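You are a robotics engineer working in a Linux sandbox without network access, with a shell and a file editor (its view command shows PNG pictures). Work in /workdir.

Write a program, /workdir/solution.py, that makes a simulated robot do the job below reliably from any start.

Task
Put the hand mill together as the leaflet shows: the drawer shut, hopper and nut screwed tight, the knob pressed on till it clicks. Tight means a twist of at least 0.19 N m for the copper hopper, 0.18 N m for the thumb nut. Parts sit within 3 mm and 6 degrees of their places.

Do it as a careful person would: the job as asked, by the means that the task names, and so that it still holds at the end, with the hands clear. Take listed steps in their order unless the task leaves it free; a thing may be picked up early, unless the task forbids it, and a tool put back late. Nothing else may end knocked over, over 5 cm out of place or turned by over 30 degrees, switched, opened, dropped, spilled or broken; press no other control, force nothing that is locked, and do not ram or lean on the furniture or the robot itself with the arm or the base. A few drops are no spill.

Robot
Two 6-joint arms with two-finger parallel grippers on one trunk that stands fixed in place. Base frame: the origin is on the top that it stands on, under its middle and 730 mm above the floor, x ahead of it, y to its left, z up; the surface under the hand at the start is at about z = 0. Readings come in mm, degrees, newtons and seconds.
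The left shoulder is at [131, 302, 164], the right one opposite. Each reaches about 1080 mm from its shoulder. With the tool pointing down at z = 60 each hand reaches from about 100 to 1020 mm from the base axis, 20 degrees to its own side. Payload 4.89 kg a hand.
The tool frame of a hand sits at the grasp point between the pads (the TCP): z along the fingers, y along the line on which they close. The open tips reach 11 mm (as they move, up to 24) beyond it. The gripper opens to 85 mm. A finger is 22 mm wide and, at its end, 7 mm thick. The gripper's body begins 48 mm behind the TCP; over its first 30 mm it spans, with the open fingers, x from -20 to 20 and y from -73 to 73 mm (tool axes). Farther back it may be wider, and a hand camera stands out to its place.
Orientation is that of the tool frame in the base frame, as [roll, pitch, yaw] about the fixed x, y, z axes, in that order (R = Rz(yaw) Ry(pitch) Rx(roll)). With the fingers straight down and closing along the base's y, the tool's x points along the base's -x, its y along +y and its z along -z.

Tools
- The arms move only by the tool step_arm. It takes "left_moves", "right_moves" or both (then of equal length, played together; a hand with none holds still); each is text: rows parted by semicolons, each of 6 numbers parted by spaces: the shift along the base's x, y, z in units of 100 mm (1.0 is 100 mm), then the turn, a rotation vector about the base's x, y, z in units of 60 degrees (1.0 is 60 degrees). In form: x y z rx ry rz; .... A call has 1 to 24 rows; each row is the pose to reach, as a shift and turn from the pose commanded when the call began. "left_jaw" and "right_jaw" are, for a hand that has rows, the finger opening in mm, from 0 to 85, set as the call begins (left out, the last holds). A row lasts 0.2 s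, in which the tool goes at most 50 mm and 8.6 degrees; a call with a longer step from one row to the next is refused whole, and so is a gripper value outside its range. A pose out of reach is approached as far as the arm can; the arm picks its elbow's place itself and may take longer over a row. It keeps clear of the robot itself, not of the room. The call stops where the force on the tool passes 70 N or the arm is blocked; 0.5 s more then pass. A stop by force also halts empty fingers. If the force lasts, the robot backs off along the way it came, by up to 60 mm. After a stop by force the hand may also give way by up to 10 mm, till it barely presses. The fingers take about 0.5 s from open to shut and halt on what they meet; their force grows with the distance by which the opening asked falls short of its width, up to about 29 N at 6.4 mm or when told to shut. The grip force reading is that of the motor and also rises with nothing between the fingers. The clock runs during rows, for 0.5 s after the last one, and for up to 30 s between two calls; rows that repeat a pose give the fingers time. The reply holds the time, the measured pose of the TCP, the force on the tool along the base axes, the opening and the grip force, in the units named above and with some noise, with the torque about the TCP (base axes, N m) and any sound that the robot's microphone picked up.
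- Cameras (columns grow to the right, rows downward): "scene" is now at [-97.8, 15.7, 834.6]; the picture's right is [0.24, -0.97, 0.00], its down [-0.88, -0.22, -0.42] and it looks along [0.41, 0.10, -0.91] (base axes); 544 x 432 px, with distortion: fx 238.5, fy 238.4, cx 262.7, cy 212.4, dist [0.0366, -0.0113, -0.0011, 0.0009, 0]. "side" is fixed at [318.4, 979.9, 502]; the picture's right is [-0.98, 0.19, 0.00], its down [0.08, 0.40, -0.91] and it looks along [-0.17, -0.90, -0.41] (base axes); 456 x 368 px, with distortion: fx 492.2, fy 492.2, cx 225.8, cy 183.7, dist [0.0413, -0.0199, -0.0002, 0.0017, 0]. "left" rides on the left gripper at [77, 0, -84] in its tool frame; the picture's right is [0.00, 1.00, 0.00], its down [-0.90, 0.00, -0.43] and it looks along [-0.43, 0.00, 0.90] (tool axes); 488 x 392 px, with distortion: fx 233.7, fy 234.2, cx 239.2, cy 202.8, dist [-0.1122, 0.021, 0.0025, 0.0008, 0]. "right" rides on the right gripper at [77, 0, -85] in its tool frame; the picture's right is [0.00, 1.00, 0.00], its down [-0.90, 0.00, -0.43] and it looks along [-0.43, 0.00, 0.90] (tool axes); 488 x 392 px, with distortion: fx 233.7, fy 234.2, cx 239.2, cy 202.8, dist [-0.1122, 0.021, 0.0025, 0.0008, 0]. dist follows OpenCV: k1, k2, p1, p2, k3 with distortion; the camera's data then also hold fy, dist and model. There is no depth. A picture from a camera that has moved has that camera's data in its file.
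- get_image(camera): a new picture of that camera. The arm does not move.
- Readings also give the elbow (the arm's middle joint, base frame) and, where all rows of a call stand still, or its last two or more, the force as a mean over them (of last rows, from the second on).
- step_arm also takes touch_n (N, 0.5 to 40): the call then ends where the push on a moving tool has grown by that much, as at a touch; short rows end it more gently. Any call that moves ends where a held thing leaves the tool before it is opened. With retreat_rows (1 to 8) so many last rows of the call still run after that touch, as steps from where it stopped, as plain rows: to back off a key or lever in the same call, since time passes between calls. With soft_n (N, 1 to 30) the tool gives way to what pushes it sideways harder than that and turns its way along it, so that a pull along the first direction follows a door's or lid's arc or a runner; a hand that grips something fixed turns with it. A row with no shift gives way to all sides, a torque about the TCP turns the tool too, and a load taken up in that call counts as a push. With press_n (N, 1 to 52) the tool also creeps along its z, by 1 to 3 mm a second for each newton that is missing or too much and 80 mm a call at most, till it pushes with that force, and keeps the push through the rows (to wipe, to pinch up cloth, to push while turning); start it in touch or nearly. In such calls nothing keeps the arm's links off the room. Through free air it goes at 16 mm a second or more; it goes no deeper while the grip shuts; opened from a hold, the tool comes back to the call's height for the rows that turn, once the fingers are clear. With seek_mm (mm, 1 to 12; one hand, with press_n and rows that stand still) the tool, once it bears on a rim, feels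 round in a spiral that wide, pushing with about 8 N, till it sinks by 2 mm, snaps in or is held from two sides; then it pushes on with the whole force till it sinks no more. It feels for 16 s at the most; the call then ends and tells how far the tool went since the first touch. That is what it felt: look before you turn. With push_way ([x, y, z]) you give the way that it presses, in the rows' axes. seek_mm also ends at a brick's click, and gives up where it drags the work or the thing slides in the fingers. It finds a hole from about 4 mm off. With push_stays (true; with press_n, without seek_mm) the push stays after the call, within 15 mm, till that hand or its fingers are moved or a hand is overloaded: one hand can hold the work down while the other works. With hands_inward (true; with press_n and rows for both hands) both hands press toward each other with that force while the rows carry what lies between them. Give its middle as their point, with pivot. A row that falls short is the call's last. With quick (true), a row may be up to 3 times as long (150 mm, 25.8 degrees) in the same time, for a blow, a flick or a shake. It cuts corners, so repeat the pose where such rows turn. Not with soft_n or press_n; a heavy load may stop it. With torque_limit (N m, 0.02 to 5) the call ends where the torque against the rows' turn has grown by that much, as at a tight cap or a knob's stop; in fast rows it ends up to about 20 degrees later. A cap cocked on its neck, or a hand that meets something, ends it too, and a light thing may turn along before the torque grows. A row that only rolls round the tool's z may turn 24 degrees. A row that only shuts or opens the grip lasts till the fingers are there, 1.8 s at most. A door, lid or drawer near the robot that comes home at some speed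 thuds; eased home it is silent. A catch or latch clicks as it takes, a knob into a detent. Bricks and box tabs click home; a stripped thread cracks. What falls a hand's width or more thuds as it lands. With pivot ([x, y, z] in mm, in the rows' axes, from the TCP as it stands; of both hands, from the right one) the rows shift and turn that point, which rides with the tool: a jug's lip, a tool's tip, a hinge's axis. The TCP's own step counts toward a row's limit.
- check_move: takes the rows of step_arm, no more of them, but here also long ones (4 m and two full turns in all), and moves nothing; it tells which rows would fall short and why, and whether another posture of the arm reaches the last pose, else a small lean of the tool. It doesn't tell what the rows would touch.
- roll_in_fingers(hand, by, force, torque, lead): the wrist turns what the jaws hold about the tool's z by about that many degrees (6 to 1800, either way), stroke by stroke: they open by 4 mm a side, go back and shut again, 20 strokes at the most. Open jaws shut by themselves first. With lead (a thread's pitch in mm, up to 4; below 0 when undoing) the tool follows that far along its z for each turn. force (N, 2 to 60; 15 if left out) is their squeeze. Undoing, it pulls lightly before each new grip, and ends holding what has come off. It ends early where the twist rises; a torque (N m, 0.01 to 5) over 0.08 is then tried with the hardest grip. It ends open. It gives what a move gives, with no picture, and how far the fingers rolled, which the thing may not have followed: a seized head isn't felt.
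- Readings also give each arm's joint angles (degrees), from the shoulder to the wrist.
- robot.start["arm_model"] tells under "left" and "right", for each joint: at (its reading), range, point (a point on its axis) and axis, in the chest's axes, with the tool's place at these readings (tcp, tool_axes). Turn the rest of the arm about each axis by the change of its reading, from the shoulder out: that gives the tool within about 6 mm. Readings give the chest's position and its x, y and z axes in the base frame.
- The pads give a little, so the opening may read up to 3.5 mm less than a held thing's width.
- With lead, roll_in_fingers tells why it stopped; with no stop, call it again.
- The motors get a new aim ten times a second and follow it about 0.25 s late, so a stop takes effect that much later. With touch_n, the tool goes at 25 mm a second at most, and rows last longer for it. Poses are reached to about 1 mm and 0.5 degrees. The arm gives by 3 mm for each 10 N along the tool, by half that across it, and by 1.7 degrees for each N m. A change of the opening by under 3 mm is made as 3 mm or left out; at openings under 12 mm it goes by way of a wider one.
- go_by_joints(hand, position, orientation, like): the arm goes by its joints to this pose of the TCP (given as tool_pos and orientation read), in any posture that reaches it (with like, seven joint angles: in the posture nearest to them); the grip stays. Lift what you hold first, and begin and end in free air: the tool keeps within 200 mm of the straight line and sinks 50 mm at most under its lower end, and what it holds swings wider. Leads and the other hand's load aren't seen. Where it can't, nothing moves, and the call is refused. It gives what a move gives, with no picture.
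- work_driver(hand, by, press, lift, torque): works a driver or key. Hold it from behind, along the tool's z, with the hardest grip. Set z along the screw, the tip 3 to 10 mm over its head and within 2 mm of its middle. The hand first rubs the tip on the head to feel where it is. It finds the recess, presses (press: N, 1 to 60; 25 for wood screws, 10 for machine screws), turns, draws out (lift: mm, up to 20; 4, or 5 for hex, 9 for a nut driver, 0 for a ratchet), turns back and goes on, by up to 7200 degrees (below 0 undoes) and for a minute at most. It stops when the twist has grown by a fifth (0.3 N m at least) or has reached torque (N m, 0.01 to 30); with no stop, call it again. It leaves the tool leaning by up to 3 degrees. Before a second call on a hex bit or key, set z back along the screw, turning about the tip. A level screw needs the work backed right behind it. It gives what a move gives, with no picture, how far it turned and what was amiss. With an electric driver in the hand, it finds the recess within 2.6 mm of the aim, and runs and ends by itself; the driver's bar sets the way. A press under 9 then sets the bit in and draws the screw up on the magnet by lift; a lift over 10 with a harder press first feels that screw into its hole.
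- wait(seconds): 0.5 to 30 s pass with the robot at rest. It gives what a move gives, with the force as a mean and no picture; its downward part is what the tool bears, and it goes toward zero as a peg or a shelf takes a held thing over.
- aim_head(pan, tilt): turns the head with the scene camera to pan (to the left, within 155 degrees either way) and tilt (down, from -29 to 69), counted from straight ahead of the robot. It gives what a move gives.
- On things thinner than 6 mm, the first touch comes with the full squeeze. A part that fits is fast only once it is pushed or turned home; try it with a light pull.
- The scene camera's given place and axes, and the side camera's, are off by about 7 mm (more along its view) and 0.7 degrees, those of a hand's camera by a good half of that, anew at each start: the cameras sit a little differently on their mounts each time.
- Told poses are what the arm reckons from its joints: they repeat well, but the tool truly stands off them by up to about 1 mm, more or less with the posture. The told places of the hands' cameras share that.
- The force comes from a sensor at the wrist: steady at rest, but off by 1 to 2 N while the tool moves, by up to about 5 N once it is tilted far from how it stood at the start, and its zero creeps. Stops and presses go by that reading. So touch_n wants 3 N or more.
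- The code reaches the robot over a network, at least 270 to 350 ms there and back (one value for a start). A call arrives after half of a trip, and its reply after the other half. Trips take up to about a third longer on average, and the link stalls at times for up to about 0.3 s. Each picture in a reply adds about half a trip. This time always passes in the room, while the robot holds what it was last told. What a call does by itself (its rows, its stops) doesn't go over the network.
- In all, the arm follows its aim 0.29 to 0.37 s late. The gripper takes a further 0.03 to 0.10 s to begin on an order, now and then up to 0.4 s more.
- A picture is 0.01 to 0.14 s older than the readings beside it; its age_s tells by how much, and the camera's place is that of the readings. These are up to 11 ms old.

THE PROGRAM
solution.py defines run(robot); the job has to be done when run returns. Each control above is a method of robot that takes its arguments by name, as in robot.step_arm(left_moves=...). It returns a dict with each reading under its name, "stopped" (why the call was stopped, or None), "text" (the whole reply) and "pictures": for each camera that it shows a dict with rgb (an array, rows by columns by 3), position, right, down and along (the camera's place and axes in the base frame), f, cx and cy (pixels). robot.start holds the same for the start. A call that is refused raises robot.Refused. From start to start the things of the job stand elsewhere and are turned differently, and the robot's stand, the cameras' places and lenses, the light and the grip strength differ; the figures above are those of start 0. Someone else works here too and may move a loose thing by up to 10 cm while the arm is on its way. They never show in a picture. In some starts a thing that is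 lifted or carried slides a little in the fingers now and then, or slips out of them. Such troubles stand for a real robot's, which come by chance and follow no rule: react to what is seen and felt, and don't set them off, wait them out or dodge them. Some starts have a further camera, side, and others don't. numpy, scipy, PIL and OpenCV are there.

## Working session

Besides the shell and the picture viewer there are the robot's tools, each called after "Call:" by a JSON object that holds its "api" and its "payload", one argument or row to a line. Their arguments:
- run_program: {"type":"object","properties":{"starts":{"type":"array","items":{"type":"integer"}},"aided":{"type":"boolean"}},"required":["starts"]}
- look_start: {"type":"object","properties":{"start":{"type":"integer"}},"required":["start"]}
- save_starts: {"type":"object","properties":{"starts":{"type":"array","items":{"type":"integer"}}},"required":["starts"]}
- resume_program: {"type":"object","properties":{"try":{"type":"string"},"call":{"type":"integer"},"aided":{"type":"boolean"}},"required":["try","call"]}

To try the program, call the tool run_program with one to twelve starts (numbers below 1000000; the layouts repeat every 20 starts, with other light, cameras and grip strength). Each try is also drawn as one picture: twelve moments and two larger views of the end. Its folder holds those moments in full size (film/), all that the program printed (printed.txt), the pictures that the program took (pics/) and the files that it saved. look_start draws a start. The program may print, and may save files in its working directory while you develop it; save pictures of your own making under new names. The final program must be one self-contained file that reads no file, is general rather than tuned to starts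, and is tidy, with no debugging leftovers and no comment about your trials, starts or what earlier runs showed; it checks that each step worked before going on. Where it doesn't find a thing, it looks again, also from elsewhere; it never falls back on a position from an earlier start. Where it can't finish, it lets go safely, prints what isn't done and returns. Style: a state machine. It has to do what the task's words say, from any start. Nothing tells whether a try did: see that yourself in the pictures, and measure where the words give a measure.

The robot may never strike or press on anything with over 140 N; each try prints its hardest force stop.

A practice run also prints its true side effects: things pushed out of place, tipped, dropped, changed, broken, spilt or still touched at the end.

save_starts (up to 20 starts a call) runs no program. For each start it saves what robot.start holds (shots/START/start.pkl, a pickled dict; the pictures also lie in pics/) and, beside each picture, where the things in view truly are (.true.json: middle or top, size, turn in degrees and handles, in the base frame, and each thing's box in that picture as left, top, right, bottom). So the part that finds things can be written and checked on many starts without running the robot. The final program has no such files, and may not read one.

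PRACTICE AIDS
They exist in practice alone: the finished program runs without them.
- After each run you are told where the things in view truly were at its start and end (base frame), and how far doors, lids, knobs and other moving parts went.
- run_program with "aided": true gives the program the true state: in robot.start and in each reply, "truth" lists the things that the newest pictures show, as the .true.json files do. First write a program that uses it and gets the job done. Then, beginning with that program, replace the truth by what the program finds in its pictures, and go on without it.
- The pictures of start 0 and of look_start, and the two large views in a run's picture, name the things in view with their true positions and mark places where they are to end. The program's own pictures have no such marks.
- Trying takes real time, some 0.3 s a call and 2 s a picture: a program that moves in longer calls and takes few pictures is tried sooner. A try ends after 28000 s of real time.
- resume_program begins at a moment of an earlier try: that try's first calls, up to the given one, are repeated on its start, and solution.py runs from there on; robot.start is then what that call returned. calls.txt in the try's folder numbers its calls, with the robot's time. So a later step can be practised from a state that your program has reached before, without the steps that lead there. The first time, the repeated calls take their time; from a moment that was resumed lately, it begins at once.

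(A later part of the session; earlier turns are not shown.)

```bash
cd /workdir; cat src/45_search.py; cat dev/pv.py; cat dev/t55.py dev/t56.py
```

```text
# ======================================================================================
# Search: finding things of which nothing is known but their shape and colour.
# ======================================================================================

UPRIGHT = np.diag([1e-3, 1e-3, 1e5, 1e5, 1e5, 1e-3])   # a stiffness that lets a thing slide and turn on the table


def stiffness_in(T, values, lever=np.zeros(3)):
    """A stiffness given along and about the axes of a pose, for the point at `lever` from the model's middle."""
    axes = np.kron(np.eye(2), T[:3, :3].T)
    axes[:3, 3:] = np.radians(np.cross(lever, np.eye(3))) @ axes[3:, 3:]
    return axes.T @ np.diag(values) @ axes


def best_views(views, place, radius, blockers, count):
    """The views that show a ball best: near, unblocked, and from different sides."""
    points = place + radius * 0.7 * np.array([0 * Z, 0.3 * Z] + [heading(a) for a in range(0, 360, 45)])
    worth = np.array([(v.shows(v.project(points)) & v.unblocked(points, blockers)).mean() ** 3
                      / norm(place - v.eye) for v in views])
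    ways, chosen = unit(np.reshape([place - v.eye for v in views], (-1, 3))), []
    while views and len(chosen) < count and worth.max() > 5e-5:
        chosen.append(worth.argmax())
        worth *= np.minimum(np.linalg.norm(ways - ways[chosen[-1]], axis=1) / 0.6, 1)
    return [views[k] for k in chosen]


def grain_of(model):
    """The step in which places are tried for a model."""
    return np.clip(model.radius / 12, 3, 11)


def sweep(model, T, shifts, views, blockers):
    """For each of many shifts of a pose, roughly how well the model's edges suit the pictures."""
    got, total, middle = 0.0, 10.0, carry(T, model.middle)
    for view in views:
        trace = Trace(view, model, T, blockers, fineness=8)
        if len(trace.points) > 3:
            width = max(grain_of(model) * view.focal[0] / norm(middle - view.eye), 1.5)
            normals = trace.image(T)[2][:, None] * width * 0.8
            pixels = view.project(carry(T, trace.points)[:, None] + shifts)
            inner, outer = (sample(view.blurred(round(width)), pixels + side * normals) for side in (-1, 1))
            strength = steepness(inner - outer) / ((inner + outer).mean(2) / 2 + 25)
            merit = strength / (strength + 0.25) * trace.agreement(inner, outer) * view.shows(pixels)
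            got += trace.weight @ (merit * (0.3 + likeness(inner, trace.inside[:, None])))
            total += trace.weight.sum()
    return got / total + np.zeros(len(shifts))


class Ground:
    """A grid over the table with the heights of what loose things can rest on."""

    STEP = 4.0

    def __init__(self, low, high, supports):
        self.low = np.array(low, float)
        self.cells = np.stack(np.meshgrid(*(np.arange(a, b, self.STEP) for a, b in zip(low, high)), [0.0],
                                          indexing='ij'), -1)[:, :, 0]
        eye, points = Z * 1e6, self.cells.reshape(-1, 3)
        for model, T in supports:
            depths = model.cast(carry(inverse(T), eye), unit(points * (1, 1, 0) - eye) @ T[:3, :3])[0]
            points[:, 2] = np.maximum(points[:, 2], eye[2] + depths * unit(points - eye)[:, 2])

    def level(self, points):
        i, j = np.moveaxis(np.rint((points[..., :2] - self.low) / self.STEP).astype(int), -1, 0)
        return self.cells[np.clip(i, 0, self.cells.shape[0] - 1), np.clip(j, 0, self.cells.shape[1] - 1), 2]

    def dropped(self, model, T, shifts):
        """The level shifts of a pose, each with the height at which the model, but for its rim, meets the ground."""
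        points = carry(T, model.hull[::len(model.hull) // 90 + 1])
        points = points + unit((carry(T, model.middle) - points) * (1, 1, 0)) * self.STEP + shifts[:, None]
        return shifts + Z * (self.level(points) - points[..., 2]).max(1)[:, None]

    def spread(self, model, R, place, reach):
        """A pose with the turn R, and the shifts of it that lay the model on the ground all round a place."""
        grain, T = grain_of(model), shift(place) @ R @ shift(-model.middle)
        steps = np.arange(-(reach // grain), reach // grain + 1) * grain
        shifts = self.dropped(model, T, np.array([(x, y, 0) for x in steps for y in steps if np.hypot(x, y) <= reach]))
        usual = Z * np.median(shifts[:, 2])
        return shift(usual) @ T, shifts - usual

    def rested(self, part, T):
        """The nearest pose in which a part lies flat on the ground; None if it is tilted far from all."""
        up = T[2, :3]
        spin = turn(Z * (bearing(up) - 180) * part.round)
        flat = min((carry(spin, turn(rest)[2, :3]) for rest in part.rests), key=lambda v: angle_between(v, up))
        if angle_between(flat, up) > 20:
            return None
        axis = unit(np.cross(T[:3, :3] @ flat, Z))
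        T = turn_about(carry(T, part.model.middle), axis * angle_between(flat, up)) @ T
        return shift(self.dropped(part.model, T, np.zeros((1, 3)))[0]) @ T

    def bears_flat(self, part, T):
        flat = self.rested(part, T)
        return flat is not None and abs(flat - T)[:3, :3].max() < 0.01 and abs(flat[2, 3] - T[2, 3]) < 0.5


@dataclass
class Sighting:
    pose: np.ndarray
    score: float
    views: list = ()


def best_of(sightings):
    return max(sightings, key=lambda sighting: sighting.score, default=Sighting(np.eye(4), 0.0))


def judged(model, T, views, blockers=(), credit=None):
    colour = min(colour_score(model, T, views, blockers) / 0.6, 1)
    return Sighting(T, edge_score(model, T, views, blockers, credit) * colour, views)


def likeliest(model, choices, views, blockers, keep=2):
    """The poses of a model that suit the views best. Each choice is a pose with shifts to try."""
    rough = []
    for T, shifts in choices if views else ():
        scores = sweep(model, T, shifts, views, blockers)
        rough.append(Sighting(shift(shifts[scores.argmax()]) @ T, scores.max()))
    return [sighting.pose for sighting in sorted(rough, key=lambda sighting: -sighting.score)[:keep]]


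def scan(model, choices, views, blockers=(), stiffness=None, keep=2):
    """The likeliest poses of a model, fitted to the views."""
    for T in likeliest(model, choices, views, blockers, keep):
        pixel = norm(carry(T, model.middle) - views[0].eye) / views[0].focal[0]
        first = round(np.clip(1.2 * grain_of(model) / pixel, 4, 14))
        yield fit(model, T, views, (first, (first + 3) // 2, 2, 2), stiffness, blockers)


def scan_upright(model, yaws, place, reach, views, ground, blockers=()):
    """The best sighting of a big thing that stands on the ground."""
    choices = [ground.spread(model, turn(Z * yaw), place, reach) for yaw in yaws]
    return best_of(judged(model, T, views, blockers) for T in scan(model, choices, views, (), UPRIGHT, keep=3))


def turns_of(part, rest):
    """Turns near enough to every way in which a part can lie in this rest."""
    count = 1 if part.round and norm(rest) % 180 == 0 else round(min(part.model.radius * 0.7, 36))
    return [turn(Z * yaw) @ turn(rest) for yaw in np.arange(count) * 360 / count]


def ways_to_lie(part):
    """Its rests, and for a round part also aslant against something."""
    return part.rests + (Y * 40,) * part.round


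class Backdrop:
    """What a view would show if there were nothing but the known things."""

    def __init__(self, view, things):
        self.view = view
        grid = np.stack(np.meshgrid(np.arange(1.0, view.width + 1, 3), np.arange(1.0, view.height + 1, 3)), -1)
        self.shape, self.rays = grid.shape[:2], view.rays(grid)
        self.depths = np.full(len(self.rays), 2000.0)
        self.add(view.screens + things)

    def add(self, things):
        """Sets `bare`, the pixels of level surfaces, and `corners`, where unexplained edges meet."""
        view = self.view
        self.depths = np.minimum(self.depths, depths_to(things, view.eye, self.rays))
        z = np.maximum(view.eye[2] + self.depths * self.rays[:, 2], 0).reshape(self.shape)
        high, low = ndimage.maximum_filter(z, 3), ndimage.minimum_filter(z, 3)
        self.bare = np.float32(high - low < 2).repeat(3, 0).repeat(3, 1)[:view.height, :view.width]
        scale = (0.3 + 0.7 * self.bare[..., None]) / (view.blurred(8).mean(2, keepdims=True) + 25)
        dx, dy = (np.gradient(view.blurred(2), axis=k) * scale for k in (0, 1))
        a, b, c = (cv2.GaussianBlur(product.mean(2), (0, 0), 4) for product in (dx * dx, dx * dy, dy * dy))
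        self.corners = np.sqrt(np.maximum(a + c - np.hypot(a - c, 2 * b), 0))

    def signs(self, stuff):
        """Per pixel, how much speaks for a small thing of this material."""
        alike = cv2.erode(likeness(self.view.rgb, np.float32(stuff)), np.ones((3, 3)))
        return np.sqrt(self.corners * cv2.GaussianBlur(alike, (0, 0), 3))

    def sees(self, points):
        """The numbers of the points that are in sight, with their rows, columns and distances."""
        pixels, distances = self.view.project(points), np.linalg.norm(points - self.view.eye, axis=1)
        seen = np.flatnonzero(self.view.shows(pixels, 5))
        rows, columns = np.int32(pixels[seen, ::-1].T + 0.5)
        depths = ndimage.minimum_filter(self.depths.reshape(self.shape), 3)
        free = depths[rows // 3, columns // 3] > distances[seen] - 10
        return seen[free], rows[free], columns[free], distances[seen[free]]


class Search:
    """Finds loose parts in a set of views."""

    PLAIN, SURE, LIKELY = 0.48, 0.38, 0.2   # scores

    def __init__(self, ground, known):
        self.ground, self.known, self.backdrops = ground, list(known), {}

    def add_views(self, views):
        self.backdrops.update({view: Backdrop(view, self.known) for view in views})

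    def add_things(self, things):
        self.known += things
        for backdrop in self.backdrops.values():
            backdrop.add(things)

    def spots(self, part, height, count, raised=False):
        """The places where, at this height, most is seen that has a part's colour and is not known yet.

        They lie on low ground, or else on `raised` ground that is level.
        """
        points = self.ground.cells.reshape(-1, 3) + height * Z
        evidence, weights = np.zeros(len(points)), np.full(len(points), 0.3)
        for backdrop in self.backdrops.values():
            seen, rows, columns, distances = backdrop.sees(points)
            weights[seen] += (330 / distances) ** 2
            evidence[seen] += (330 / distances) ** 2 * backdrop.signs(part.model.main_stuff)[rows, columns]
        high, low = (rank(self.ground.cells[..., 2], 3) for rank in (ndimage.maximum_filter, ndimage.minimum_filter))
        area = (low > 30) & (high - low < 2) if raised else high < 30
        evidence = (ndimage.gaussian_filter((evidence / weights).reshape(area.shape) * area, 1.5) * area).ravel()
        for _ in range(count):
            if evidence.max() > 0.03:
                place = points[evidence.argmax()] - height * Z
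                evidence[np.linalg.norm((points - place)[:, :2], axis=1) < part.model.radius + 10] = 0
                yield place

    def judged(self, part, T, views):
        """Edges that known things may have caused count less, and a part can't lie inside another."""
        sighting = judged(part.model, T, views, self.known, lambda view: 0.5 + 0.5 * self.backdrops[view].bare)
        if part.blind:
            sighting.score *= 0.5 + 0.5 * hole_score(part.model, T, views)
        gap = min(distance(part.model, T, *placed, reach=0) for placed in self.known)
        sighting.score *= np.interp(gap, (-6, -1.5), (0.5, 1))
        return sighting

    def settled(self, part, T, views):
        """The sighting at a freely fitted pose, or lying flat if that suits the views nearly as well."""
        free, flat = self.judged(part, T, views), self.ground.rested(part, T)
        free.score *= 0.85
        free.pose = shift(0, 0, max(-carry(T, part.model.hull)[:, 2].min(), 0)) @ T
        if flat is None or free.score < 0.1:
            return free
        return best_of([free, self.judged(part, fit(part.model, flat, views, (3, 2, 2), UPRIGHT, self.known), views)])

    def at(self, part, place, rests, enough=1.0):
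        """The best sighting of a part that covers this place, trying the rests until a score is enough."""
        model, best = part.model, best_of([])
        views = best_views(list(self.backdrops), place + Z * model.radius / 2, model.radius, self.known, 4)
        for rest in rests:
            choices = [self.ground.spread(model, R, place, model.radius) for R in turns_of(part, rest)]
            best = best_of([best] + [self.settled(part, T, views) for T in scan(model, choices, views, self.known)])
            if best.score > enough:
                break
        along, rivals = best.pose[:3, np.argmax(model.high - model.low)] * (1, 1, 0) * model.radius / 5, []
        if best.score < 0.55 and norm(along) > 7:   # a long part's sides also fit where its ends don't
            rivals += [shift(along * k) @ best.pose for k in (-2, -1, 1, 2)]
        if part.round and len(part.rests) > 2:      # and a squat one looks much the same upside down
            rivals += [best.pose @ turn_about(model.middle, 180 * Y)]
        return best_of([best] + [self.settled(part, fit(model, T, views, (6, 4, 2, 2), None, self.known), views)
                                 for T in rivals if best.score > self.LIKELY])

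    def best(self, part, thorough):
        """The best sighting of a part anywhere. Unless thorough, it is only looked for upright."""
        top, best = part.model.high[2], best_of([])
        tries = [(place, part.rests[:1]) for place in self.spots(part, top - 6, 4)] if top > 100 else []
        rests = ways_to_lie(part) if thorough else part.rests[:1]
        places = itertools.chain(self.spots(part, 10, 5 if thorough else 2),
                                 self.spots(part, 10, 2 * thorough, raised=True))
        for place, rests in itertools.chain(tries, zip(places, itertools.repeat(rests))):
            best = best_of([best, self.at(part, place, rests, self.PLAIN)])
            if best.score > (self.SURE if thorough else self.PLAIN):
                break
        return best

    def find(self, parts):
        """The best sighting of each part. Those that are sure become known things."""
        found = {}
        for thorough, least in ((False, self.PLAIN), (True, self.SURE)):
            for part in sorted(parts, key=lambda part: part.model.main_stuff == STEEL or -part.model.radius):
                if part not in found or found[part].score <= self.PLAIN:
                    found[part] = self.best(part, thorough)
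                    if found[part].score > least:
                        self.add_things([(part.model, found[part].pose)])
        return found
# views straight from a run's pics (no spy needed)
from load import *
import json,os
from PIL import Image
def pic(run,name):
    f=f'/workdir/runs/0{run.replace("/","_start")}/pics/{name}'; d=json.load(open(f+'.json')); d['rgb']=np.array(Image.open(f+'.png').convert('RGB')); return d
def pview(run,name,mount,gap=60):
    d=pic(run,name); C=shift(d['position']); C[:3,:3]=np.column_stack([d['right'],d['down'],d['along']]); C=frame(d['position'],d['along'],d['right'])
    hand=C@inverse(CAMERA); v=View(d,hand,mount,[(gripper(gap),hand)]); v.name=name; return v
def names(run,cam,lo,hi):
    fs=[os.path.basename(f)[:-4] for f in glob.glob(f'/workdir/runs/0{run.replace("/","_start")}/pics/*_{cam}.png')]
    return sorted([f for f in fs if lo<=int(f.split('_')[0])<=hi],key=lambda f:int(f.split('_')[0]))
def stand_at(x,y,yaw): return shift(x,y,12)@turn(Z*yaw)@shift(0,15,0)
def calib(run,cam,S):
    m=np.eye(4); vs=[pview(run,n,m,85) for n in names(run,cam,5,62)]; vs=[v for v in vs if len(Trace(v,STAND,S).points)>60]
    S=fit(STAND,S,vs,(12,10,8,6,4,3,2),UPRIGHT,mount=m); return m,S,vs
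from pv import *
run='55/108'; m,S,vs=calib(run,'left',stand_at(281,8,-15)); print(place_of(m).round(1),judged(STAND,S,vs).score)
S=stand_at(280,16,-16)
firm=[(PARTS[n].model,shift(PARTS[n].seat)) for n in Bench.FIRM]; mill=joined((STAND,np.eye(4)),*firm)
for n in names(run,'left',490,545):
    v=pview(run,n,m,34); T=fit(mill,S,[v],(7,4,3,2,2),UPRIGHT)
    N=T@shift(PARTS['nut'].seat); N=fit(NUT,N,[v],(5,3,2,2),stiffness_in(N,(30,30,30,3,3,100),-NUT.middle),[(mill,T)])
    px=v.project(carry(N,[[0,0,17],[7,0,15],[-7,0,15],[0,7,15],[0,-7,15]])); rgb=sample(v.rgb,px[None])[0]
    print(n,'mill %.2f %.2f'%(edge_score(mill,T,[v]),colour_score(mill,T,[v])),'nut %.2f %.2f'%(edge_score(NUT,N,[v],[(mill,T)]),colour_score(NUT,N,[v],[(mill,T)])),np.median(rgb,0).round(),'warm %.2f'%warmth_of(np.median(rgb,0)))
from pv import *
out={}
for d in sorted(glob.glob('/workdir/runs/05[05]_start*')+glob.glob('/workdir/runs/047_start*')):
    run=d.split('/')[-1][1:].replace('_start','/')
    try: vs=[pview(run,names(run,c,1,8)[0],np.eye(4),85) for c in ('left','right')]
    except IndexError: continue
    board=scan_upright(BOARD,range(-12,13,3),300*X,260,vs,Ground((0,0),(9,9),[]))
    pts=carry(board.pose,[(x,y,12) for x in range(-120,121,10) for y in range(-300,301,10)])
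    row=[]
    for v in vs:
        px=v.project(pts); ok=v.shows(px)&v.unblocked(pts,()); rgb=sample(v.rgb,px[None,ok])[0]
        lit=rgb[(rgb.max(1)<248)&(rgb.min(1)>60)]
        g=np.median(lit/lit.mean(1,keepdims=True),0); row.append((g,np.median(lit),len(lit),len(rgb)))
    out[run]=(board.pose,[r[0] for r in row])
    print(run,'%.2f'%board.score,*[(r[0].round(3).tolist(),int(r[1]),r[2],r[3]) for r in row],flush=True)
pickle.dump(out,open('/tmp/wb.pkl','wb'))
G=np.array([g for _,gs in out.values() for g in gs]); print(np.round(np.median(G,0),3).tolist(),G.std(0).round(3).tolist())
```

```bash
cd /workdir; ls runs/056_start106 runs/057_start106 | head -40; cat runs/055_start106/printed.txt | head -60; sed -n 225,275p runs/055_start106/calls.txt | cut -c1-260
```

```text
runs/056_start106:
calls.txt
film
film.png
pics
printed.txt
solution.py

runs/057_start106:
calls.txt
film
film.png
printed.txt
solution.py
Done: find everything
Hitch: the drawer slipped out of the fingers
Done: put the drawer in
Done: shut the drawer
Done: put the spindle in
Done: put the ring in
Hitch: the hopper slipped out of the fingers
Done: put the hopper in
Not done: screw the hopper tight
Not done: put the lid in
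Not done: put the collar in
Not done: put the crank in
Not done: put the nut in
Not done: screw the nut tight on the held crank
Not done: turn the crank to its place
Not done: put the knob in
Not done: press the knob on till it clicks
Not done: put the brush in
Not done: look the mill over
225 530.1 s step_arm
226 531.2 s step_arm
227 532.5 s step_arm
228 533.7 s step_arm
229 536.5 s step_arm
230 538.1 s step_arm
231 540.4 s step_arm
232 540.7 s get_image
233 543.6 s step_arm
234 544.0 s get_image
235 545.9 s step_arm
236 550.2 s step_arm
237 551.4 s step_arm
238 552.6 s step_arm
239 553.8 s step_arm
240 595.0 s roll_in_fingers
241 636.2 s roll_in_fingers
242 685.2 s roll_in_fingers
243 686.6 s step_arm
244 689.2 s step_arm
245 689.5 s get_image
246 691.2 s step_arm
247 691.5 s get_image
248 693.3 s step_arm
249 697.6 s step_arm
250 698.8 s step_arm
251 700.0 s step_arm
252 701.2 s step_arm
253 742.4 s roll_in_fingers
254 784.0 s roll_in_fingers
255 832.9 s roll_in_fingers
256 834.2 s step_arm
257 836.9 s step_arm
258 837.2 s get_image
259 838.9 s step_arm
260 839.3 s get_image
261 841.1 s step_arm
262 845.4 s step_arm
263 846.6 s step_arm
264 847.9 s step_arm
265 849.1 s step_arm
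266 891.3 s roll_in_fingers
267 932.2 s roll_in_fingers
268 980.4 s roll_in_fingers
269 981.8 s step_arm
270 984.2 s step_arm
271 984.5 s get_image
272 986.2 s step_arm
273 986.6 s get_image
274 988.4 s step_arm
275 992.7 s step_arm
```

```bash
cd /workdir; cat src/30_robot.py; sed -n 1,140p src/50_motion.py
```

```text
# ======================================================================================
# The robot's own shape: grippers, arms and the head's pole.
# ======================================================================================

CAMERA = frame((76.8, 0, -84.7), (-0.4302, 0, 0.9027), Y)   # a hand's camera in its tool frame, as designed
PAD_LENGTH = 37.5
PAD_SIDES = Model(*(Box(PAPER, (10.95, 11), ys, (-26.5, 7.7)) for ys in ((-49.3, -44), (44, 49.3))))   # when open


def fingertip(gap):
    """How far the fingertips reach beyond the TCP at this opening."""
    return np.sqrt(57.5 ** 2 - (gap / 2 - 5.5) ** 2) - 33.5


def link(a, b, half_width, half_depth):
    """A bar of the finger linkage between two (y, z) points."""
    a, b = np.r_[0, a], np.r_[0, b]
    return Box(BLACK, (-half_width, half_width), (-half_depth, half_depth),
               (-half_depth, norm(b - a) + half_depth), frame(a, b - a, X))


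@functools.lru_cache(64)
def gripper(gap):
    """The hand with its camera, in the tool frame, at an opening of whole mm."""
    tip, half = fingertip(gap), gap / 2
    swing = np.arcsin((half - 5.5) / 57.5)
    knuckle = np.array([30.6, -83.5]) + 31.7 * np.array([np.cos(0.58 - swing), np.sin(0.58 - swing)])
    solids = [rod(BLACK, 38, -142, -94), Box(BLACK, (-20, 20), (-42, 42), (-96, -70)),
              Box(BLACK, (-20, 20), (-22, 22), (-70, -52)), Box(BLACK, (66, 98), (-14, 14), (-110, -78)),
              Box(BLACK, (30, 70), (-8, 8), (-124, -96)), Box(BLACK, (-56, -26), (-22, 22), (-118, -78))]
    for side in (-1, 1):
        flip = np.array([side, 1])
        inner, outer = (half + 7.5, tip - 44.5) * flip, (half + 25.5, tip - 51) * flip
        solids += [Box(BLACK, (-11, 11), sorted((side * half, side * (half + 7.5))), (tip - PAD_LENGTH, tip)),
                   link((13.2, -77.5) * flip, inner, 19.5, 6), link(knuckle * flip, outer, 14, 6),
                   link((30.6, -83.5) * flip, knuckle * flip, 14, 6),
                   link((half + 11, tip - 38) * flip, outer, 13.5, 5),
                   link((half + 8.5, tip - 8) * flip, (half + 11.5, tip - 38) * flip, 8.5, 3.5)]
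    return Model(*solids)


POLE = Model(rod(BLACK, 47, 0, 42), Box(BLACK, (-45, 45), (-30, 30), (42, 80)),
             Box(BLACK, (-90, 80), (-25, 25), (80, 112)), Box(BLACK, (-20, 20), (-16, 16), (108, 760)),
             Box(BLACK, (-190, -30), (-34, 34), (150, 760)), Box(BLACK, (-170, 40), (-90, 90), (760, 900)))

FOOT = Model(rod(BLACK, 76, 0, 100))

HAND_BALLS = np.array([(0, 0, -120, 42), (0, 0, -80, 44), (84, 0, -95, 26), (52, 0, -112, 24), (-48, 0, -91, 30)]
                      + [(0, side * y, z, r) for side in (-1, 1) for y, z, r in
                         ((52, -82, 24), (52, -48, 28), (20, -45, 26), (44, -18, 19), (44, 6, 17),
                          (16, -14, 19), (16, 12, 17))], float)


class Balls:
    """A row of balls that can stand in a camera's sight, like a Model."""

    def __init__(self, middles, radii):
        self.middles, self.radii = middles, radii
        self.middle = middles.mean(0)
        self.radius = (np.linalg.norm(middles - self.middle, axis=1) + radii).max()

    def cast(self, eye, rays):
        ahead = rays @ (self.middles - eye).T
        inside = self.radii ** 2 - ((self.middles - eye) ** 2).sum(1) + ahead ** 2
        depths = np.where((inside > 0) & (ahead > 0), ahead - np.sqrt(abs(inside)), np.inf)
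        return depths.min(1), depths.argmin(1)


class Linkage:
    """One arm's kinematics. Postures are its six joint angles; the left arm mirrors the right."""

    # The links as rows of balls: first and last point of the skeleton, radius and number of balls.
    LINKS = [(0, 1, 72, 2), (2, 3, 60, 3), (10, 4, 52, 10), (4, 5, 57, 3), (5, 6, 42, 9), (6, 7, 42, 4),
             (7, 8, 42, 3), (8, 9, 42, 3)]
    HEEL = 38   # the upper arm begins so far behind the shoulder's axis, at the skeleton's last point

    def __init__(self, description, chest, side):
        self.side = side
        points = carry(chest, description['point'])[[0, 1, 3, 4, 5, 6]]
        self.base, self.limits = points[0], np.array(description['range'])[[0, 1, 3, 4, 5, 6]]
        across = unit(points[1] - points[0])
        steps = np.diff(points, axis=0)
        self.offsets = steps[:4] @ across
        self.upper, self.fore = np.linalg.norm(steps[1:3] - np.outer(self.offsets[1:3], across), axis=1)
        self.wrist = norm(steps[4]) / np.sqrt(2)
        self.hand = self.wrist + norm(carry(chest, description['tcp']) - points[5])
        self.owner = np.repeat(np.arange(len(self.LINKS) + 1), [n for *_, n in self.LINKS] + [len(HAND_BALLS)])
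        self.radii = np.r_[np.array([r for _, _, r, _ in self.LINKS])[self.owner[:-len(HAND_BALLS)]], HAND_BALLS[:, 3]]
        hand, low = self.owner == 8, np.arange(len(self.owner)) < 9
        pairs = [np.outer(hand, self.owner == 0), np.outer(hand, low | (self.owner >= 6)), low]
        margins = np.select(pairs, [6, 24, 39], 48)
        self.margins = np.minimum(margins, margins.T)   # between its balls and those of the other arm

    def skeleton(self, postures):
        """For each posture the points along the arm and the tool's pose."""
        pan, lift, elbow, pitch, bend, roll = np.radians(np.atleast_2d(postures)).T[:, :, None]
        ahead = X * np.cos(pan) + Y * np.sin(pan) * self.side
        left = np.cross(Z, ahead)
        across = left * self.side
        upper, fore, wrist = (ahead * np.sin(a) + Z * np.cos(a)
                              for a in (lift, lift + elbow, lift + elbow - pitch + np.pi / 2))
        z = across * np.cos(bend) + np.cross(left, wrist) * np.sin(bend)
        x = -wrist * np.cos(roll) - np.cross(z, wrist) * np.sin(roll) * self.side
        start = self.base + 0 * ahead
        steps = [across * self.offsets[0], upper * self.upper, across * self.offsets[1], fore * self.fore,
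                 across * self.offsets[3], wrist * self.wrist, z * self.wrist]
        joints = list(itertools.accumulate([start] + steps))
        points = np.stack([start * (1, 1, 0) + 20 * Z, start - 60 * Z, *joints, joints[1] - upper * self.HEEL], 1)
        poses = np.tile(np.eye(4), (len(z), 1, 1))
        poses[:, :3] = np.stack([x, np.cross(z, x), z, joints[-2] + z * self.hand], 2)
        return points, poses

    def poses(self, postures):
        return self.skeleton(postures)[1]

    def balls(self, postures):
        """For each posture the middles of the balls that cover the arm, and the tool's pose."""
        points, poses = self.skeleton(postures)
        rows = [points[:, a, None] + np.linspace(0, 1, n)[:, None] * (points[:, b] - points[:, a])[:, None]
                for a, b, _, n in self.LINKS]
        return np.concatenate(rows + [carry_all(poses, HAND_BALLS[:, :3])], 1), poses

    def posture(self, T):
        """The elbow-up posture for a tool pose; None where there is none away from limits and singularities."""
        x, z = T[:3, 0], T[:3, 2]
        centre, offset = place_of(T) - z * self.hand - self.base, self.offsets.sum()
        if norm(centre[:2]) < offset + 40:
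            return None
        pan = bearing(centre) - self.side * np.degrees(np.arcsin(offset / norm(centre[:2])))
        ahead, left = heading(pan), heading(pan + 90)
        wrist = unit(np.cross(z, left))
        u, v = (centre - wrist * self.wrist) @ ahead, (centre - wrist * self.wrist) @ Z
        cosine = (u * u + v * v - self.upper ** 2 - self.fore ** 2) / (2 * self.upper * self.fore)
        if not -1 < cosine < 0.96 or abs(z @ left) > 0.93:
            return None
        elbow = np.arccos(cosine)
        lift = np.arctan2(u, v) - np.arctan2(self.fore * np.sin(elbow), self.upper + self.fore * cosine)
        q = np.degrees([np.radians(pan * self.side), lift, elbow, lift + elbow + np.arctan2(wrist[2], wrist @ ahead),
                        np.arccos(z @ left * self.side), np.arctan2(np.cross(x, wrist) @ z, -x @ wrist) * self.side])
        return q if ((q > self.limits[:, 0] + 3) & (q < self.limits[:, 1] - 3)).all() else None

    def own_room(self, balls):
        """By how much the arm's far links stay outside the margins of its near ones, for each posture."""
        hand, wrist, near = self.owner == 8, (self.owner >= 5) & (self.owner < 8), self.owner <= 2
        return np.min([ball_gap(balls[:, a], self.radii[a], balls[:, b], self.radii[b], margin)
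                       for a, b, margin in ((hand, near, 26), (wrist, near, 50), (hand, self.owner == 4, 20))], axis=0)

    def mutual_room(self, balls, others, hands=True):
        """By how much the arm stays outside the margins of the other one; its hand's are left out unless `hands`."""
        skipped = np.outer(self.owner == 8, self.owner == 8) & (not hands)
        return ball_gap(balls, self.radii, others, self.radii, np.where(skipped, -np.inf, self.margins))


def carry_all(poses, points):
    return points @ poses[:, :3, :3].transpose(0, 2, 1) + poses[:, None, :3, 3]


def ball_gap(a, a_radii, b, b_radii, margins):
    """By how much two sets of balls are farther apart than their margins, for each posture."""
    squares = (a * a).sum(-1)[..., None] + (b * b).sum(-1)[..., None, :] - 2 * a @ np.swapaxes(b, -1, -2)
    return (np.sqrt(np.maximum(squares, 0)) - a_radii[:, None] - b_radii - margins).min((-1, -2))
# ======================================================================================
# Motion: the arms, the room that they have, and the paths that they take.
# ======================================================================================

JOINT_WEIGHTS = np.array([1, 1, 0.8, 0.5, 0.5, 0.3])
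OUT_OF_REACH = 'out of reach'


class Hitch(Exception):
    """A step did not go as planned."""


@dataclass
class Load:
    """A part in a hand, with its pose in the tool frame and its width between the pads."""
    part: Part
    hold: np.ndarray
    width: float


class Arm:
    """An arm with its hand: readings, the camera's mount, the load, and moves along given poses."""

    def __init__(self, rig, name, side):
        self.rig, self.name, self.side = rig, name, side
        start = rig.robot.start
        chest = frame(start['chest position'], start['chest axes'][2], start['chest axes'][0])
        self.linkage = Linkage(start['arm_model'][name], chest, side)
        self.mount = np.eye(4)
        self.load = None
        self.home = shift(420, -350 * side, 420) @ turn(180 * Y)
        self.waiting = self.linkage.posture(self.home)   # where it is counted on to be while the other arm works

    def reading(self, key):
        return np.array(self.rig.readings[f'{self.name}_{key}'], float)

    @property
    def pose(self):
        T = shift(self.reading('tool_pos'))
        T[:3, :3] = Rotation.from_euler('xyz', self.reading('orientation'), degrees=True).as_matrix()
        return T

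    @property
    def posture(self):
        return self.reading('joint angles')[[0, 1, 3, 4, 5, 6]]

    @property
    def gap(self):
        return float(np.clip(self.reading('finger_gap'), 0, 85))

    def rows(self, poses):
        here = self.pose
        return ';'.join(' '.join(f'{v:.5f}' for v in np.r_[(place_of(T) - place_of(here)) / 100,
                                                          turn_vector(T @ inverse(here)) / 60]) for T in poses)

    def follow(self, poses, jaw=None, **options):
        """Go through poses that lie a row apart; returns why the arm stopped early, or None."""
        if jaw is not None:
            options[f'{self.name}_jaw'] = float(np.clip(jaw, 0, 85))
        for first in range(0, len(poses), 20):
            rows = {f'{self.name}_moves': self.rows(poses[first:first + 20])}
            reply = self.rig.call('step_arm', **rows, **options)
            if self.load and ('left the tool' in reply['text'] or self.gap < self.load.width - 6):
                load, self.load = self.load, None
                self.rig.last_seen[load.part] = place_of(self.pose)
                self.stay(2, jaw=load.width + 8)
                raise Hitch(f'the {load.part.name} slipped out of the fingers')
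            if reply['stopped'] or OUT_OF_REACH in reply['text']:
                return reply['stopped'] or OUT_OF_REACH
        return None

    def line(self, T, pace=25.0, **options):
        """Go straight to a pose, by about `pace` mm a row."""
        here = self.pose
        count = max(norm(place_of(T) - place_of(here)) / pace, norm(turn_vector(T @ inverse(here))) / 6, 1)
        count = int(np.ceil(count))
        return self.follow([blend(here, T, (k + 1) / count) for k in range(count)], **options)

    def stay(self, rows=3, **options):
        return self.follow([self.pose] * rows, **options)

    def settle(self, T):
        """Go straight to a pose and take out what the arm misses it by."""
        for _ in range(3):
            stop = self.line(T, 10)
            if stop or norm(place_of(T) - place_of(self.pose)) < 0.25:
                break
        return stop

    def manages(self, poses):
        """Whether the robot itself reckons that the hand can go through these poses."""
        return 'fall short' not in self.rig.call('check_move', **{f'{self.name}_moves': self.rows(poses)})['text']

    def strain(self, T):
        """How awkward a pose is for this arm; None if it is out of reach."""
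        posture = self.linkage.posture(T)
        if posture is None:
            return None
        _, _, elbow, _, bend, roll = posture
        return ((roll / 110) ** 2 + ((bend - 90) / 35) ** 2 + max(elbow - 140, 35 - elbow, 0) / 8
                + max(T[1, 3] * self.side + 50, 0) / 80)

    @contextlib.contextmanager
    def stationed(self, T):
        """Count on this arm for a while to wait at a pose."""
        usual, self.waiting = self.waiting, self.linkage.posture(T)
        try:
            yield
        finally:
            self.waiting = usual

    def look(self):
        picture = self.rig.call('get_image', camera=self.name)['pictures'][self.name]
        return View(picture, self.pose, self.mount, self.screens())

    def screens(self):
        """What of the robot can stand in this hand's sight."""
        found = []
        for arm in self.rig.arms:
            links = arm.linkage
            far = links.owner < (5 if arm is self else 8)
            found += [(gripper(round(arm.gap)), arm.pose),
                      (Balls(links.balls(arm.posture)[0][0, far], links.radii[far] + 5), np.eye(4))]
        return found


class Rig:
    """The robot, and what is known to stand around it."""

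    MARGIN = 10.0   # between the arms and things
    SAG = 15.0      # more than that under a load, which may slide down in the fingers

    def __init__(self, robot):
        self.robot, self.readings, self.reply = robot, dict(robot.start), robot.start
        self.arms = [Arm(self, 'left', -1), Arm(self, 'right', 1)]
        self.things = {'pole': (POLE, np.eye(4))}
        self.things.update({f'{arm.name} foot': (FOOT, shift(arm.linkage.base * (1, 1, 0))) for arm in self.arms})
        self.bounds = np.array([(-1000.0, -600.0, 0.0), (650.0, 600.0, 1100.0)])
        self.leeway = 0.0     # by how much a stroke among things may cut into the robot's margins to itself
        self.chance = np.random.default_rng(0)
```

```bash
cd /workdir; cat dev/st.py dev/load.py dev/mont.py; ls runs/053_start6/view_* | tr '\n' ' ' | cut -c1-1500; echo; ls start0/pics
```

```text
# offline access to pickled states:  from st import *; job=state(run,n)
from fake import *
exec(compile(open('/workdir/dev/spy.py').read(),'spy','exec'))
def folder(run): return glob.glob(f"/workdir/runs/{run:03d}_*")[0] if isinstance(run,int) else "/workdir/runs/0"+run.replace("/","_start")
def state(run,n):
    global SPY
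    SPY=Spy(Fake(9)); job=load_state(f'{folder(run)}/state_{n}.pkl'); SPY.robot.own=job.rig; return job
def view(job,run,n): return load_view(job,folder(run),n)
print=_print
import glob,sys,pickle,time,json
sys.path.insert(0,'/workdir/dev')
from mont import mont
for _f in sorted(glob.glob('/workdir/src/*.py')):
    exec(compile(open(_f).read(),_f,'exec'))
np.set_printoptions(precision=2,suppress=True,linewidth=160)
def overlay(view,items,c=None,rad=None,size=480,flip=True,blockers=()):
    img=np.uint8(np.clip(view.rgb[...,::-1],0,255))
    if c is None: c=carry(items[0][1],items[0][0].middle)
    if rad is None: rad=items[0][0].radius*1.15
    uv=view.project(np.array(c,float)); r=rad*view.focal[0]/norm(c-view.eye); s=size/(2*r)
    sg=-1 if flip else 1
    M=np.array([[sg*s,0,size/2-sg*s*uv[0]],[0,sg*s,size/2-sg*s*uv[1]]])
    out=cv2.warpAffine(img,M,(size,size),flags=cv2.INTER_CUBIC)
    for m,T in items:
        t=Trace(view,m,T,blockers)
        for p,w in zip(view.project(carry(T,t.points))@M[:,:2].T+M[:,2],t.weight):
            cv2.circle(out,tuple(np.int32(np.round(p*8))),9,(0,255,0) if w>0.9 else (255,255,0) if w>0.4 else (255,0,255),-1,cv2.LINE_AA,3)
    return out
def true_pose(t,model):
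    return shift(t['centre'])@turn(Z*t['yaw'])@shift(-model.middle)
import sys,cv2,numpy as np,glob
# mont.py out cols scale [flip] files...
def mont(ims,cols):
    h=max(i.shape[0] for i in ims); w=max(i.shape[1] for i in ims)
    ims=[cv2.copyMakeBorder(i,0,h-i.shape[0],0,w-i.shape[1],cv2.BORDER_CONSTANT) for i in ims]
    while len(ims)%cols: ims.append(ims[0]*0)
    return np.vstack([np.hstack(ims[r:r+cols]) for r in range(0,len(ims),cols)])
if __name__=='__main__':
    out,cols,sc=sys.argv[1],int(sys.argv[2]),float(sys.argv[3]); fs=sys.argv[4:]
    flip=False;crop=None
    if fs[0]=='flip': flip=True; fs=fs[1:]
    if fs[0].startswith('crop='): crop=[int(x) for x in fs[0][5:].split(',')]; fs=fs[1:]
    ims=[]
    for f in fs:
        i=cv2.imread(f)
        if crop: i=i[crop[1]:crop[3],crop[0]:crop[2]]
        if flip: i=i[::-1,::-1]
        i=cv2.resize(i,None,fx=sc,fy=sc,interpolation=cv2.INTER_CUBIC if sc>1 else cv2.INTER_AREA)
        cv2.putText(i,f.split('/')[-1][:-4],(3,14),0,0.5,(0,255,0),1)
        ims.append(i)
    cv2.imwrite(out,mont(ims,cols))
runs/053_start6/view_107.pkl runs/053_start6/view_11.pkl runs/053_start6/view_114.pkl runs/053_start6/view_116.pkl runs/053_start6/view_119.pkl runs/053_start6/view_122.pkl runs/053_start6/view_124.pkl runs/053_start6/view_126.pkl runs/053_start6/view_128.pkl runs/053_start6/view_13.pkl runs/053_start6/view_141.pkl runs/053_start6/view_147.pkl runs/053_start6/view_149.pkl runs/053_start6/view_15.pkl runs/053_start6/view_151.pkl runs/053_start6/view_153.pkl runs/053_start6/view_166.pkl runs/053_start6/view_17.pkl runs/053_start6/view_172.pkl runs/053_start6/view_185.pkl runs/053_start6/view_19.pkl runs/053_start6/view_192.pkl runs/053_start6/view_194.pkl runs/053_start6/view_196.pkl runs/053_start6/view_199.pkl runs/053_start6/view_201.pkl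 runs/053_start6/view_203.pkl runs/053_start6/view_205.pkl runs/053_start6/view_21.pkl runs/053_start6/view_218.pkl runs/053_start6/view_225.pkl runs/053_start6/view_227.pkl runs/053_start6/view_229.pkl runs/053_start6/view_232.pkl runs/053_start6/view_234.pkl runs/053_start6/view_236.pkl runs/053_start6/view_238.pkl runs/053_start6/view_24.pkl runs/053_start6/view_251.pkl runs/053_start6/view_258.pkl runs/053_start6/view_260.pkl runs/053_start6/view_262.pkl runs/053_start6/view_264.pkl runs/053_start6/view_27.pkl runs/053_start6/view_277.pkl runs/053_start6/view_283.pkl runs/053_start6/view_29.pkl runs/053_start6/view_294.pkl runs/053_start6/view_296.pkl runs/053_start6/view_298.pkl runs/053_start6/view_3.pkl runs/053_start6/view_301.pkl run

000_left.json
000_left.png
000_right.json
000_right.png
000_scene.json
000_scene.png
000_side.json
000_side.png
```

```bash
cd /workdir; cat dev/spy.py; cat go; cat dev/stress2.py
```

```text
# ---- development wrapper (not part of the final program) ----
import pickle as _pk, time as _tm, traceback as _tb, os as _os
NAMES={'drawer':'spice drawer','spindle':'cone spindle','ring':'grinding ring','hopper':'copper hopper','lid':'hopper lid','collar':'setting collar','crank':'mill crank','nut':'thumb nut','knob':'crank knob','brush':'mill brush','stand':'hand mill stand'}
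_G=globals()
_print=print
def print(*a):
    if str(a[0]).startswith('Hitch in the'):
        with open('log.txt','a') as f: _print(_tb.format_exc(),file=f)
    with open('log.txt','a') as f: _print(*a,file=f)
    if str(a[0]).startswith(('Hitch','Not done','Traceback','END','The ')): _print(str(a[0])[:130])
class Spy:
    def __init__(s,robot):
        s.robot,s.Refused,s.start=robot,robot.Refused,robot.start; s.n=0; s.t=0; s.truth={}; s.views=0; s.saved=set(); s.take(robot.start); s.dir=_os.getcwd()
    def take(s,o):
        s.t=o.get('time_s',s.t)
        for t in o.get('truth') or []: s.truth[t['name']]=dict(t,n=s.n)
    def __getattr__(s,name):
        f=getattr(s.robot,name)
        def g(**k):
            s.n+=1; o=f(**k); s.take(o)
            if name=='check_move':
                if 'short' in o['text']: print(f"      #{s.n} check_move {o['text'][:200]}")
                return o
            extra=[l for l in o['text'].splitlines() if l.startswith('heard') or 'left the tool' in l or 'reach' in l]
            if name=='roll_in_fingers' or 'seek_mm' in k: extra=[l for l in o['text'].splitlines() if not l.startswith(('left_','right_','time','chest','head'))]
            for h in ('left','right'):
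                if k.get(h+'_jaw')==0: extra.append('gap %s grip %s'%(o[h+'_finger_gap'],o[h+'_grip_force']))
            if o['stopped'] or extra:
                h=k.get('hand') or ('left' if 'left_moves' in k else 'right')
                print(f"      #{s.n} {name} {h} {({a:b for a,b in k.items() if 'moves' not in a and a!='hand'})} at {o[h+'_tool_pos']} F {o[h+'_force']}: {str(o['stopped'])[:70]} | {' / '.join(extra)[:300]}")
            return o
        return g
SPY=None
def _r(v,d=1): return np.round(np.array(v,float),d).tolist()
def terr(name,T,model=None):
    t=SPY and SPY.truth.get(NAMES.get(name))
    if not t: return ''
    model=model or (STAND if name=='stand' else PARTS[name].model)
    s=f" err {_r(carry(T,model.middle)-t['centre'])} tilt {angle_between(T[:3,2],Z):.0f}/{t.get('tilt',0)}"
    if name in('stand','drawer','crank'): s+=f" yaw {wrapped(bearing(T[:3,0])-t['yaw']):.1f}"
    return s+(f" (old {SPY.n-t['n']})" if SPY.n!=t['n'] else '')
class _P(_pk.Pickler):
    def persistent_id(s,o):
        if o is SPY: return ('r',)
        if isinstance(o,Part): return ('p',o.name)
        if isinstance(o,State): return ('s',o.name)
        if isinstance(o,View):
            if o.key not in SPY.saved and o.key[0]==SPY.dir:
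                SPY.saved.add(o.key); _P(open(f'view_{o.key[1]}.pkl','wb')).dump((o.picture,o.arm,o.screens))
            return ('v',o.key)
        if isinstance(o,Model) and hasattr(o,'gapw'): return ('h',o.gapw)
        if isinstance(o,(type,Model)):
            for k,v in _G.items():
                if v is o: return ('g',k)
class _U(_pk.Unpickler):
    def persistent_load(s,p):
        if p[0]=='r': return SPY
        if p[0]=='p': return PARTS[p[1]]
        if p[0]=='s': return State[p[1]]
        if p[0]=='h': return gripper(p[1])
        if p[0]=='g': return _G[p[1]]
        if p[1] not in _VIEWS:
            picture,arm,screens=_U(open(f'{p[1][0]}/view_{p[1][1]}.pkl','rb')).load()
            v=_VIEWS[p[1]]=View(picture,screens[0 if arm=='left' else 2][1],None,screens); v.key,v.arm,v.picture=p[1],arm,picture
        return _VIEWS[p[1]]
_VIEWS={}
def load_state(path):
    job=_U(open(path,'rb')).load()
    for a,f in zip(job.rig.arms,Rig(SPY).arms): a.linkage=f.linkage
    job.rig.things.update({k:v for k,v in Rig(SPY).things.items() if 'foot' in k})
    job.rig.__dict__.setdefault('leeway',0); job.rig.__dict__.setdefault('last_seen',{}); job.__dict__.setdefault('hitches',0)
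    for v in _VIEWS.values(): v.mount=job.rig.arms[v.arm=='right'].mount
    return job
def load_view(job,folder,n):
    v=_U(open('/dev/null','rb')).persistent_load(('v',(folder,n))); v.mount=job.rig.arms[v.arm=='right'].mount; return v
_gripper=gripper
def gripper(gap):
    m=_gripper(gap); m.gapw=gap; return m
def wrap(cls,name,after=None,before=None):
    f=getattr(cls,name)
    def g(s,*a,**k):
        if before: before(s,*a,**k)
        r=f(s,*a,**k)
        if after: after(r,s,*a,**k)
        return r
    setattr(cls,name,g)
def _looked(v,arm):
    p=arm.rig.reply['pictures'][arm.name]; v.picture={k:p[k] for k in p}; v.arm=arm.name; v.key=(SPY.dir,SPY.n); _P(open('/dev/null','wb')).dump(v)
_judged=judged; LAST=[]
def judged(model,T,views,*a,**k):
    r=_judged(model,T,views,*a,**k); LAST.append(r.score); return r
def sc():
    s=' sc '+' '.join('%.2f'%v for v in LAST[-3:]); LAST.clear(); return s
def _lean(T): return round(angle_between(T[:3,2],-Z)*(1 if T[2,0]>0 else -1))
def install():
    wrap(Arm,'look',_looked)
    wrap(Bench,'note',lambda r,s,part,T,views=(),seated=False: print(f"    #{SPY.n} note {part.name} {_r(carry(T,part.model.middle))}{' seated off %.1f'%s.off_seat(part)[0] if seated else ''}{terr(part.name,T) if views else ''}{sc() if views else ''}"))
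    wrap(Bench,'refit',lambda r,s,part,v: print(f"    #{SPY.n} refit {part.name} {r}{terr(part.name,s.pose(part.name)) if r else ''}{sc()}"))
    wrap(Bench,'refit_load',lambda r,s,arm,v: print(f"    #{SPY.n} load {arm.load.part.name} moved {_r(apart(arm.load.hold,s._h,arm.load.part.model.middle))}{terr(arm.load.part.name,arm.pose@arm.load.hold)}{sc()}"),lambda s,arm,v: setattr(s,'_h',arm.load.hold))
    wrap(Bench,'refit_load',None,lambda s,arm,v: _P(open(f'load_{SPY.n}.pkl','wb')).dump((arm.load,arm.pose,arm.gap,SPY.truth.get(NAMES[arm.load.part.name]))))
    wrap(Bench,'refit_mill',lambda r,s,arm,v: print(f"    #{SPY.n} mill {arm.name} {r} {_r(place_of(s.pose('stand'))[:2])} {bearing(s.pose('stand')[:3,0]):.1f}{terr('stand',s.pose('stand'))}{sc()}"))
    wrap(Bench,'calibrate',lambda r,s,arm,v: print(f"    #{SPY.n} calib {arm.name} {_r(place_of(arm.mount))} {_r(turn_vector(arm.mount))}{terr('stand',s.pose('stand'))}{sc()}"))
    wrap(Bench,'find_board_and_stand',lambda r,s: print(f"    #{SPY.n} board {_r(place_of(s.pose('board')))}{terr('stand',s.pose('stand'))}",_r(LAST,2)))
    wrap(Bench,'find_leaflets',lambda r,s,v: print(f"    leaflets",[k for k in s.rig.things if 'leaf' in k],_r(LAST[-6:],2)))
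    wrap(Bench,'sight_in_mill',lambda r,s,part,v: r or print(f"    #{SPY.n} NOT in mill {part.name}{sc()}"))
    wrap(Search,'find',lambda r,s,parts: print('    search',{p.name:round(float(x.score),2) for p,x in r.items()}))
    wrap(Planner,'next_move',lambda r,s,*a: print('    plan',r and (r.load.part.name,r.arm.name,'lean',_lean(r.pose),'open',r.opening,'aside' if r.aside else '')))
    wrap(Hands,'bring',lambda r,s,arm,g: print('    bring spin',r.spin,'lean',_lean(arm.pose),'gap',arm.gap))
    wrap(Hands,'feel',lambda r,s,*a,**k: print(f'    #{SPY.n} feel short {r:.1f}'))
    wrap(Hands,'take',lambda r,s,t: print(f'    #{SPY.n} take {r} gap {t.arm.gap}'))
    for st in State:
        if st not in (State.END,):
            def before(s,st=st):
                if st is State.CHOOSE: _P(open(f'state_{SPY.n}.pkl','wb')).dump(s)
                else: print(f"[{st.name} {s.steps[0][1] if s.steps else ''}] #{SPY.n} t {SPY.t:.0f} cpu {_tm.process_time():.0f}")
                if STOP(s): raise SystemExit
            wrap(Job,st.name.lower(),None,before)
RESUME=None
STOP=lambda job: False
def run(robot):
    global SPY
    SPY=Spy(robot); install()
    if RESUME:
        job=load_state(RESUME); job.rig.readings.update(robot.start); SPY.n=int(RESUME.split('_')[-1][:-4]); job.tries=0
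    else: job=Job(SPY)
    try: job.run()
    except SystemExit: pass
    except Exception: print(_tb.format_exc()); _P(open(f'state_crash.pkl','wb')).dump(job)
    print(f'END #{SPY.n} t {SPY.t:.0f} cpu {_tm.process_time():.0f}')
#!/bin/bash
# go [RUN/START N [stop-expr]] : build with the spy, optionally resuming a saved state
cd /workdir; : > /tmp/res.py
if [ -n "$1" ] && [ "$1" != - ]; then echo "RESUME='/workdir/runs/0${1/\//_start}/state_$2.pkl'" > /tmp/res.py; cat /tmp/res.py; fi
if [ -n "$3" ]; then echo "STOP=lambda job: $3" >> /tmp/res.py; fi
python3 dev/build.py dev/spy.py /tmp/res.py $EXTRA
# ---- practice harness: lays parts down in odd ways on purpose, to try the recovery ----
def _reset(job): job.tries=job.hitches=job.planner.whim=job.rig.leeway=0
def _stress_set_in(s,arm,favourite=None):
    rig,b,part=s.rig,s.bench,arm.load.part; job=JOB; rng=job.rng
    if not job.todo:
        print('RECOVERED',part.name); s.set_aside(arm,s.planner.any_goals(arm)); job.steps.pop(0); _reset(job); job.taking=None; job.plans.pop(0)
        if not job.plans: raise SystemExit
        job.todo=list(job.plans[0][1]); raise Hitch('next part')
    how=job.todo.pop(0); _reset(job); gap=np.mean([carry(inverse(b.pose('board')),place_of(T))[1] for m,T in rig.things.values() if m is EASEL])
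    for k in range(600):
        if how=='gap': place=(rng.uniform(205,230),gap,60+k/3); lean_=rng.uniform(-40,0); yaw=0
        else: place=(rng.uniform(160,185),rng.uniform(-330,330),40+k/5); lean_=rng.uniform(-60,-40); yaw=rng.uniform(-50,50)
        T=pointing(carry(b.pose('board'),place),yaw,lean_); q=arm.linkage.posture(T)
        if q is not None and rig.arm_room(arm,q)[0]>0 and rig.gets_to(arm,T): break
    load,arm.load=arm.load,None; rig.last_seen[part]=place_of(arm.pose); arm.stay(4,jaw=50); print('DROPPED',part.name,how,_r(place_of(arm.pose))); job.force=2
    raise Hitch(f'dropped the {part.name}')
_next=Planner.next_move
def _stress_next(s,part,favourite=None):
    job=JOB
    if job.force: job.force-=1; print('FORCED none'); return None
    if job.todo and not isinstance(job.todo[0],str):
        up=turn(job.todo[0])[2,:3]; now=s.bench.pose(part.name)[2,:3]
        if (abs(up[2]-now[2])<.2 if part.round else angle_between(up,now)<15):
            print('LAID',part.name,job.todo.pop(0)); _reset(job); s.bench.doubt(part); job.taking=None; raise Hitch('laid')
        t=s.shift_aside(part,(job.todo[0],-job.todo[0]) if part.round else (job.todo[0],))
        if t is None: print('CANNOT LAY'); job.todo=[]
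        else: return t
    return _next(s,part,favourite)
def run(robot):
    global SPY,JOB
    SPY=Spy(robot); Planner.next_move=_stress_next; install(); Hands.set_in=_stress_set_in; Job.see_in_mill=lambda *a: False
    wrap(Planner,'nudging',lambda r,s,p: print('    nudge',r and (r.arm.name,_r(r.choice[0]),r.choice[1],_r(place_of(r.stroke[1])),_lean(r.stroke[0]))))
    job=JOB=Job(SPY); job.rng=rng=np.random.default_rng(int(abs(robot.start['left_tool_pos'][0]*1000+robot.start['right_tool_pos'][1]*77+robot.start['pictures']['left']['rgb'].sum()%9973)))
    big=[('lid',[Y*90,Y*180]),('drawer',[X*-90,[Y*90,Y*180][rng.integers(2)]])]
    job.plans=[big[1],big[0],(str(rng.choice(['nut','knob','collar'])),['foot'])]
    job.steps=[(State.SURVEY,None)]+[(State.CHECK,n) for n,_ in job.plans]; job.todo=list(job.plans[0][1]); job.force=0; job.PATIENCE=16
    try: job.run()
    except SystemExit: pass
    except Exception: print(_tb.format_exc())
    print(f'END #{SPY.n} t {SPY.t:.0f} cpu {_tm.process_time():.0f}')
```

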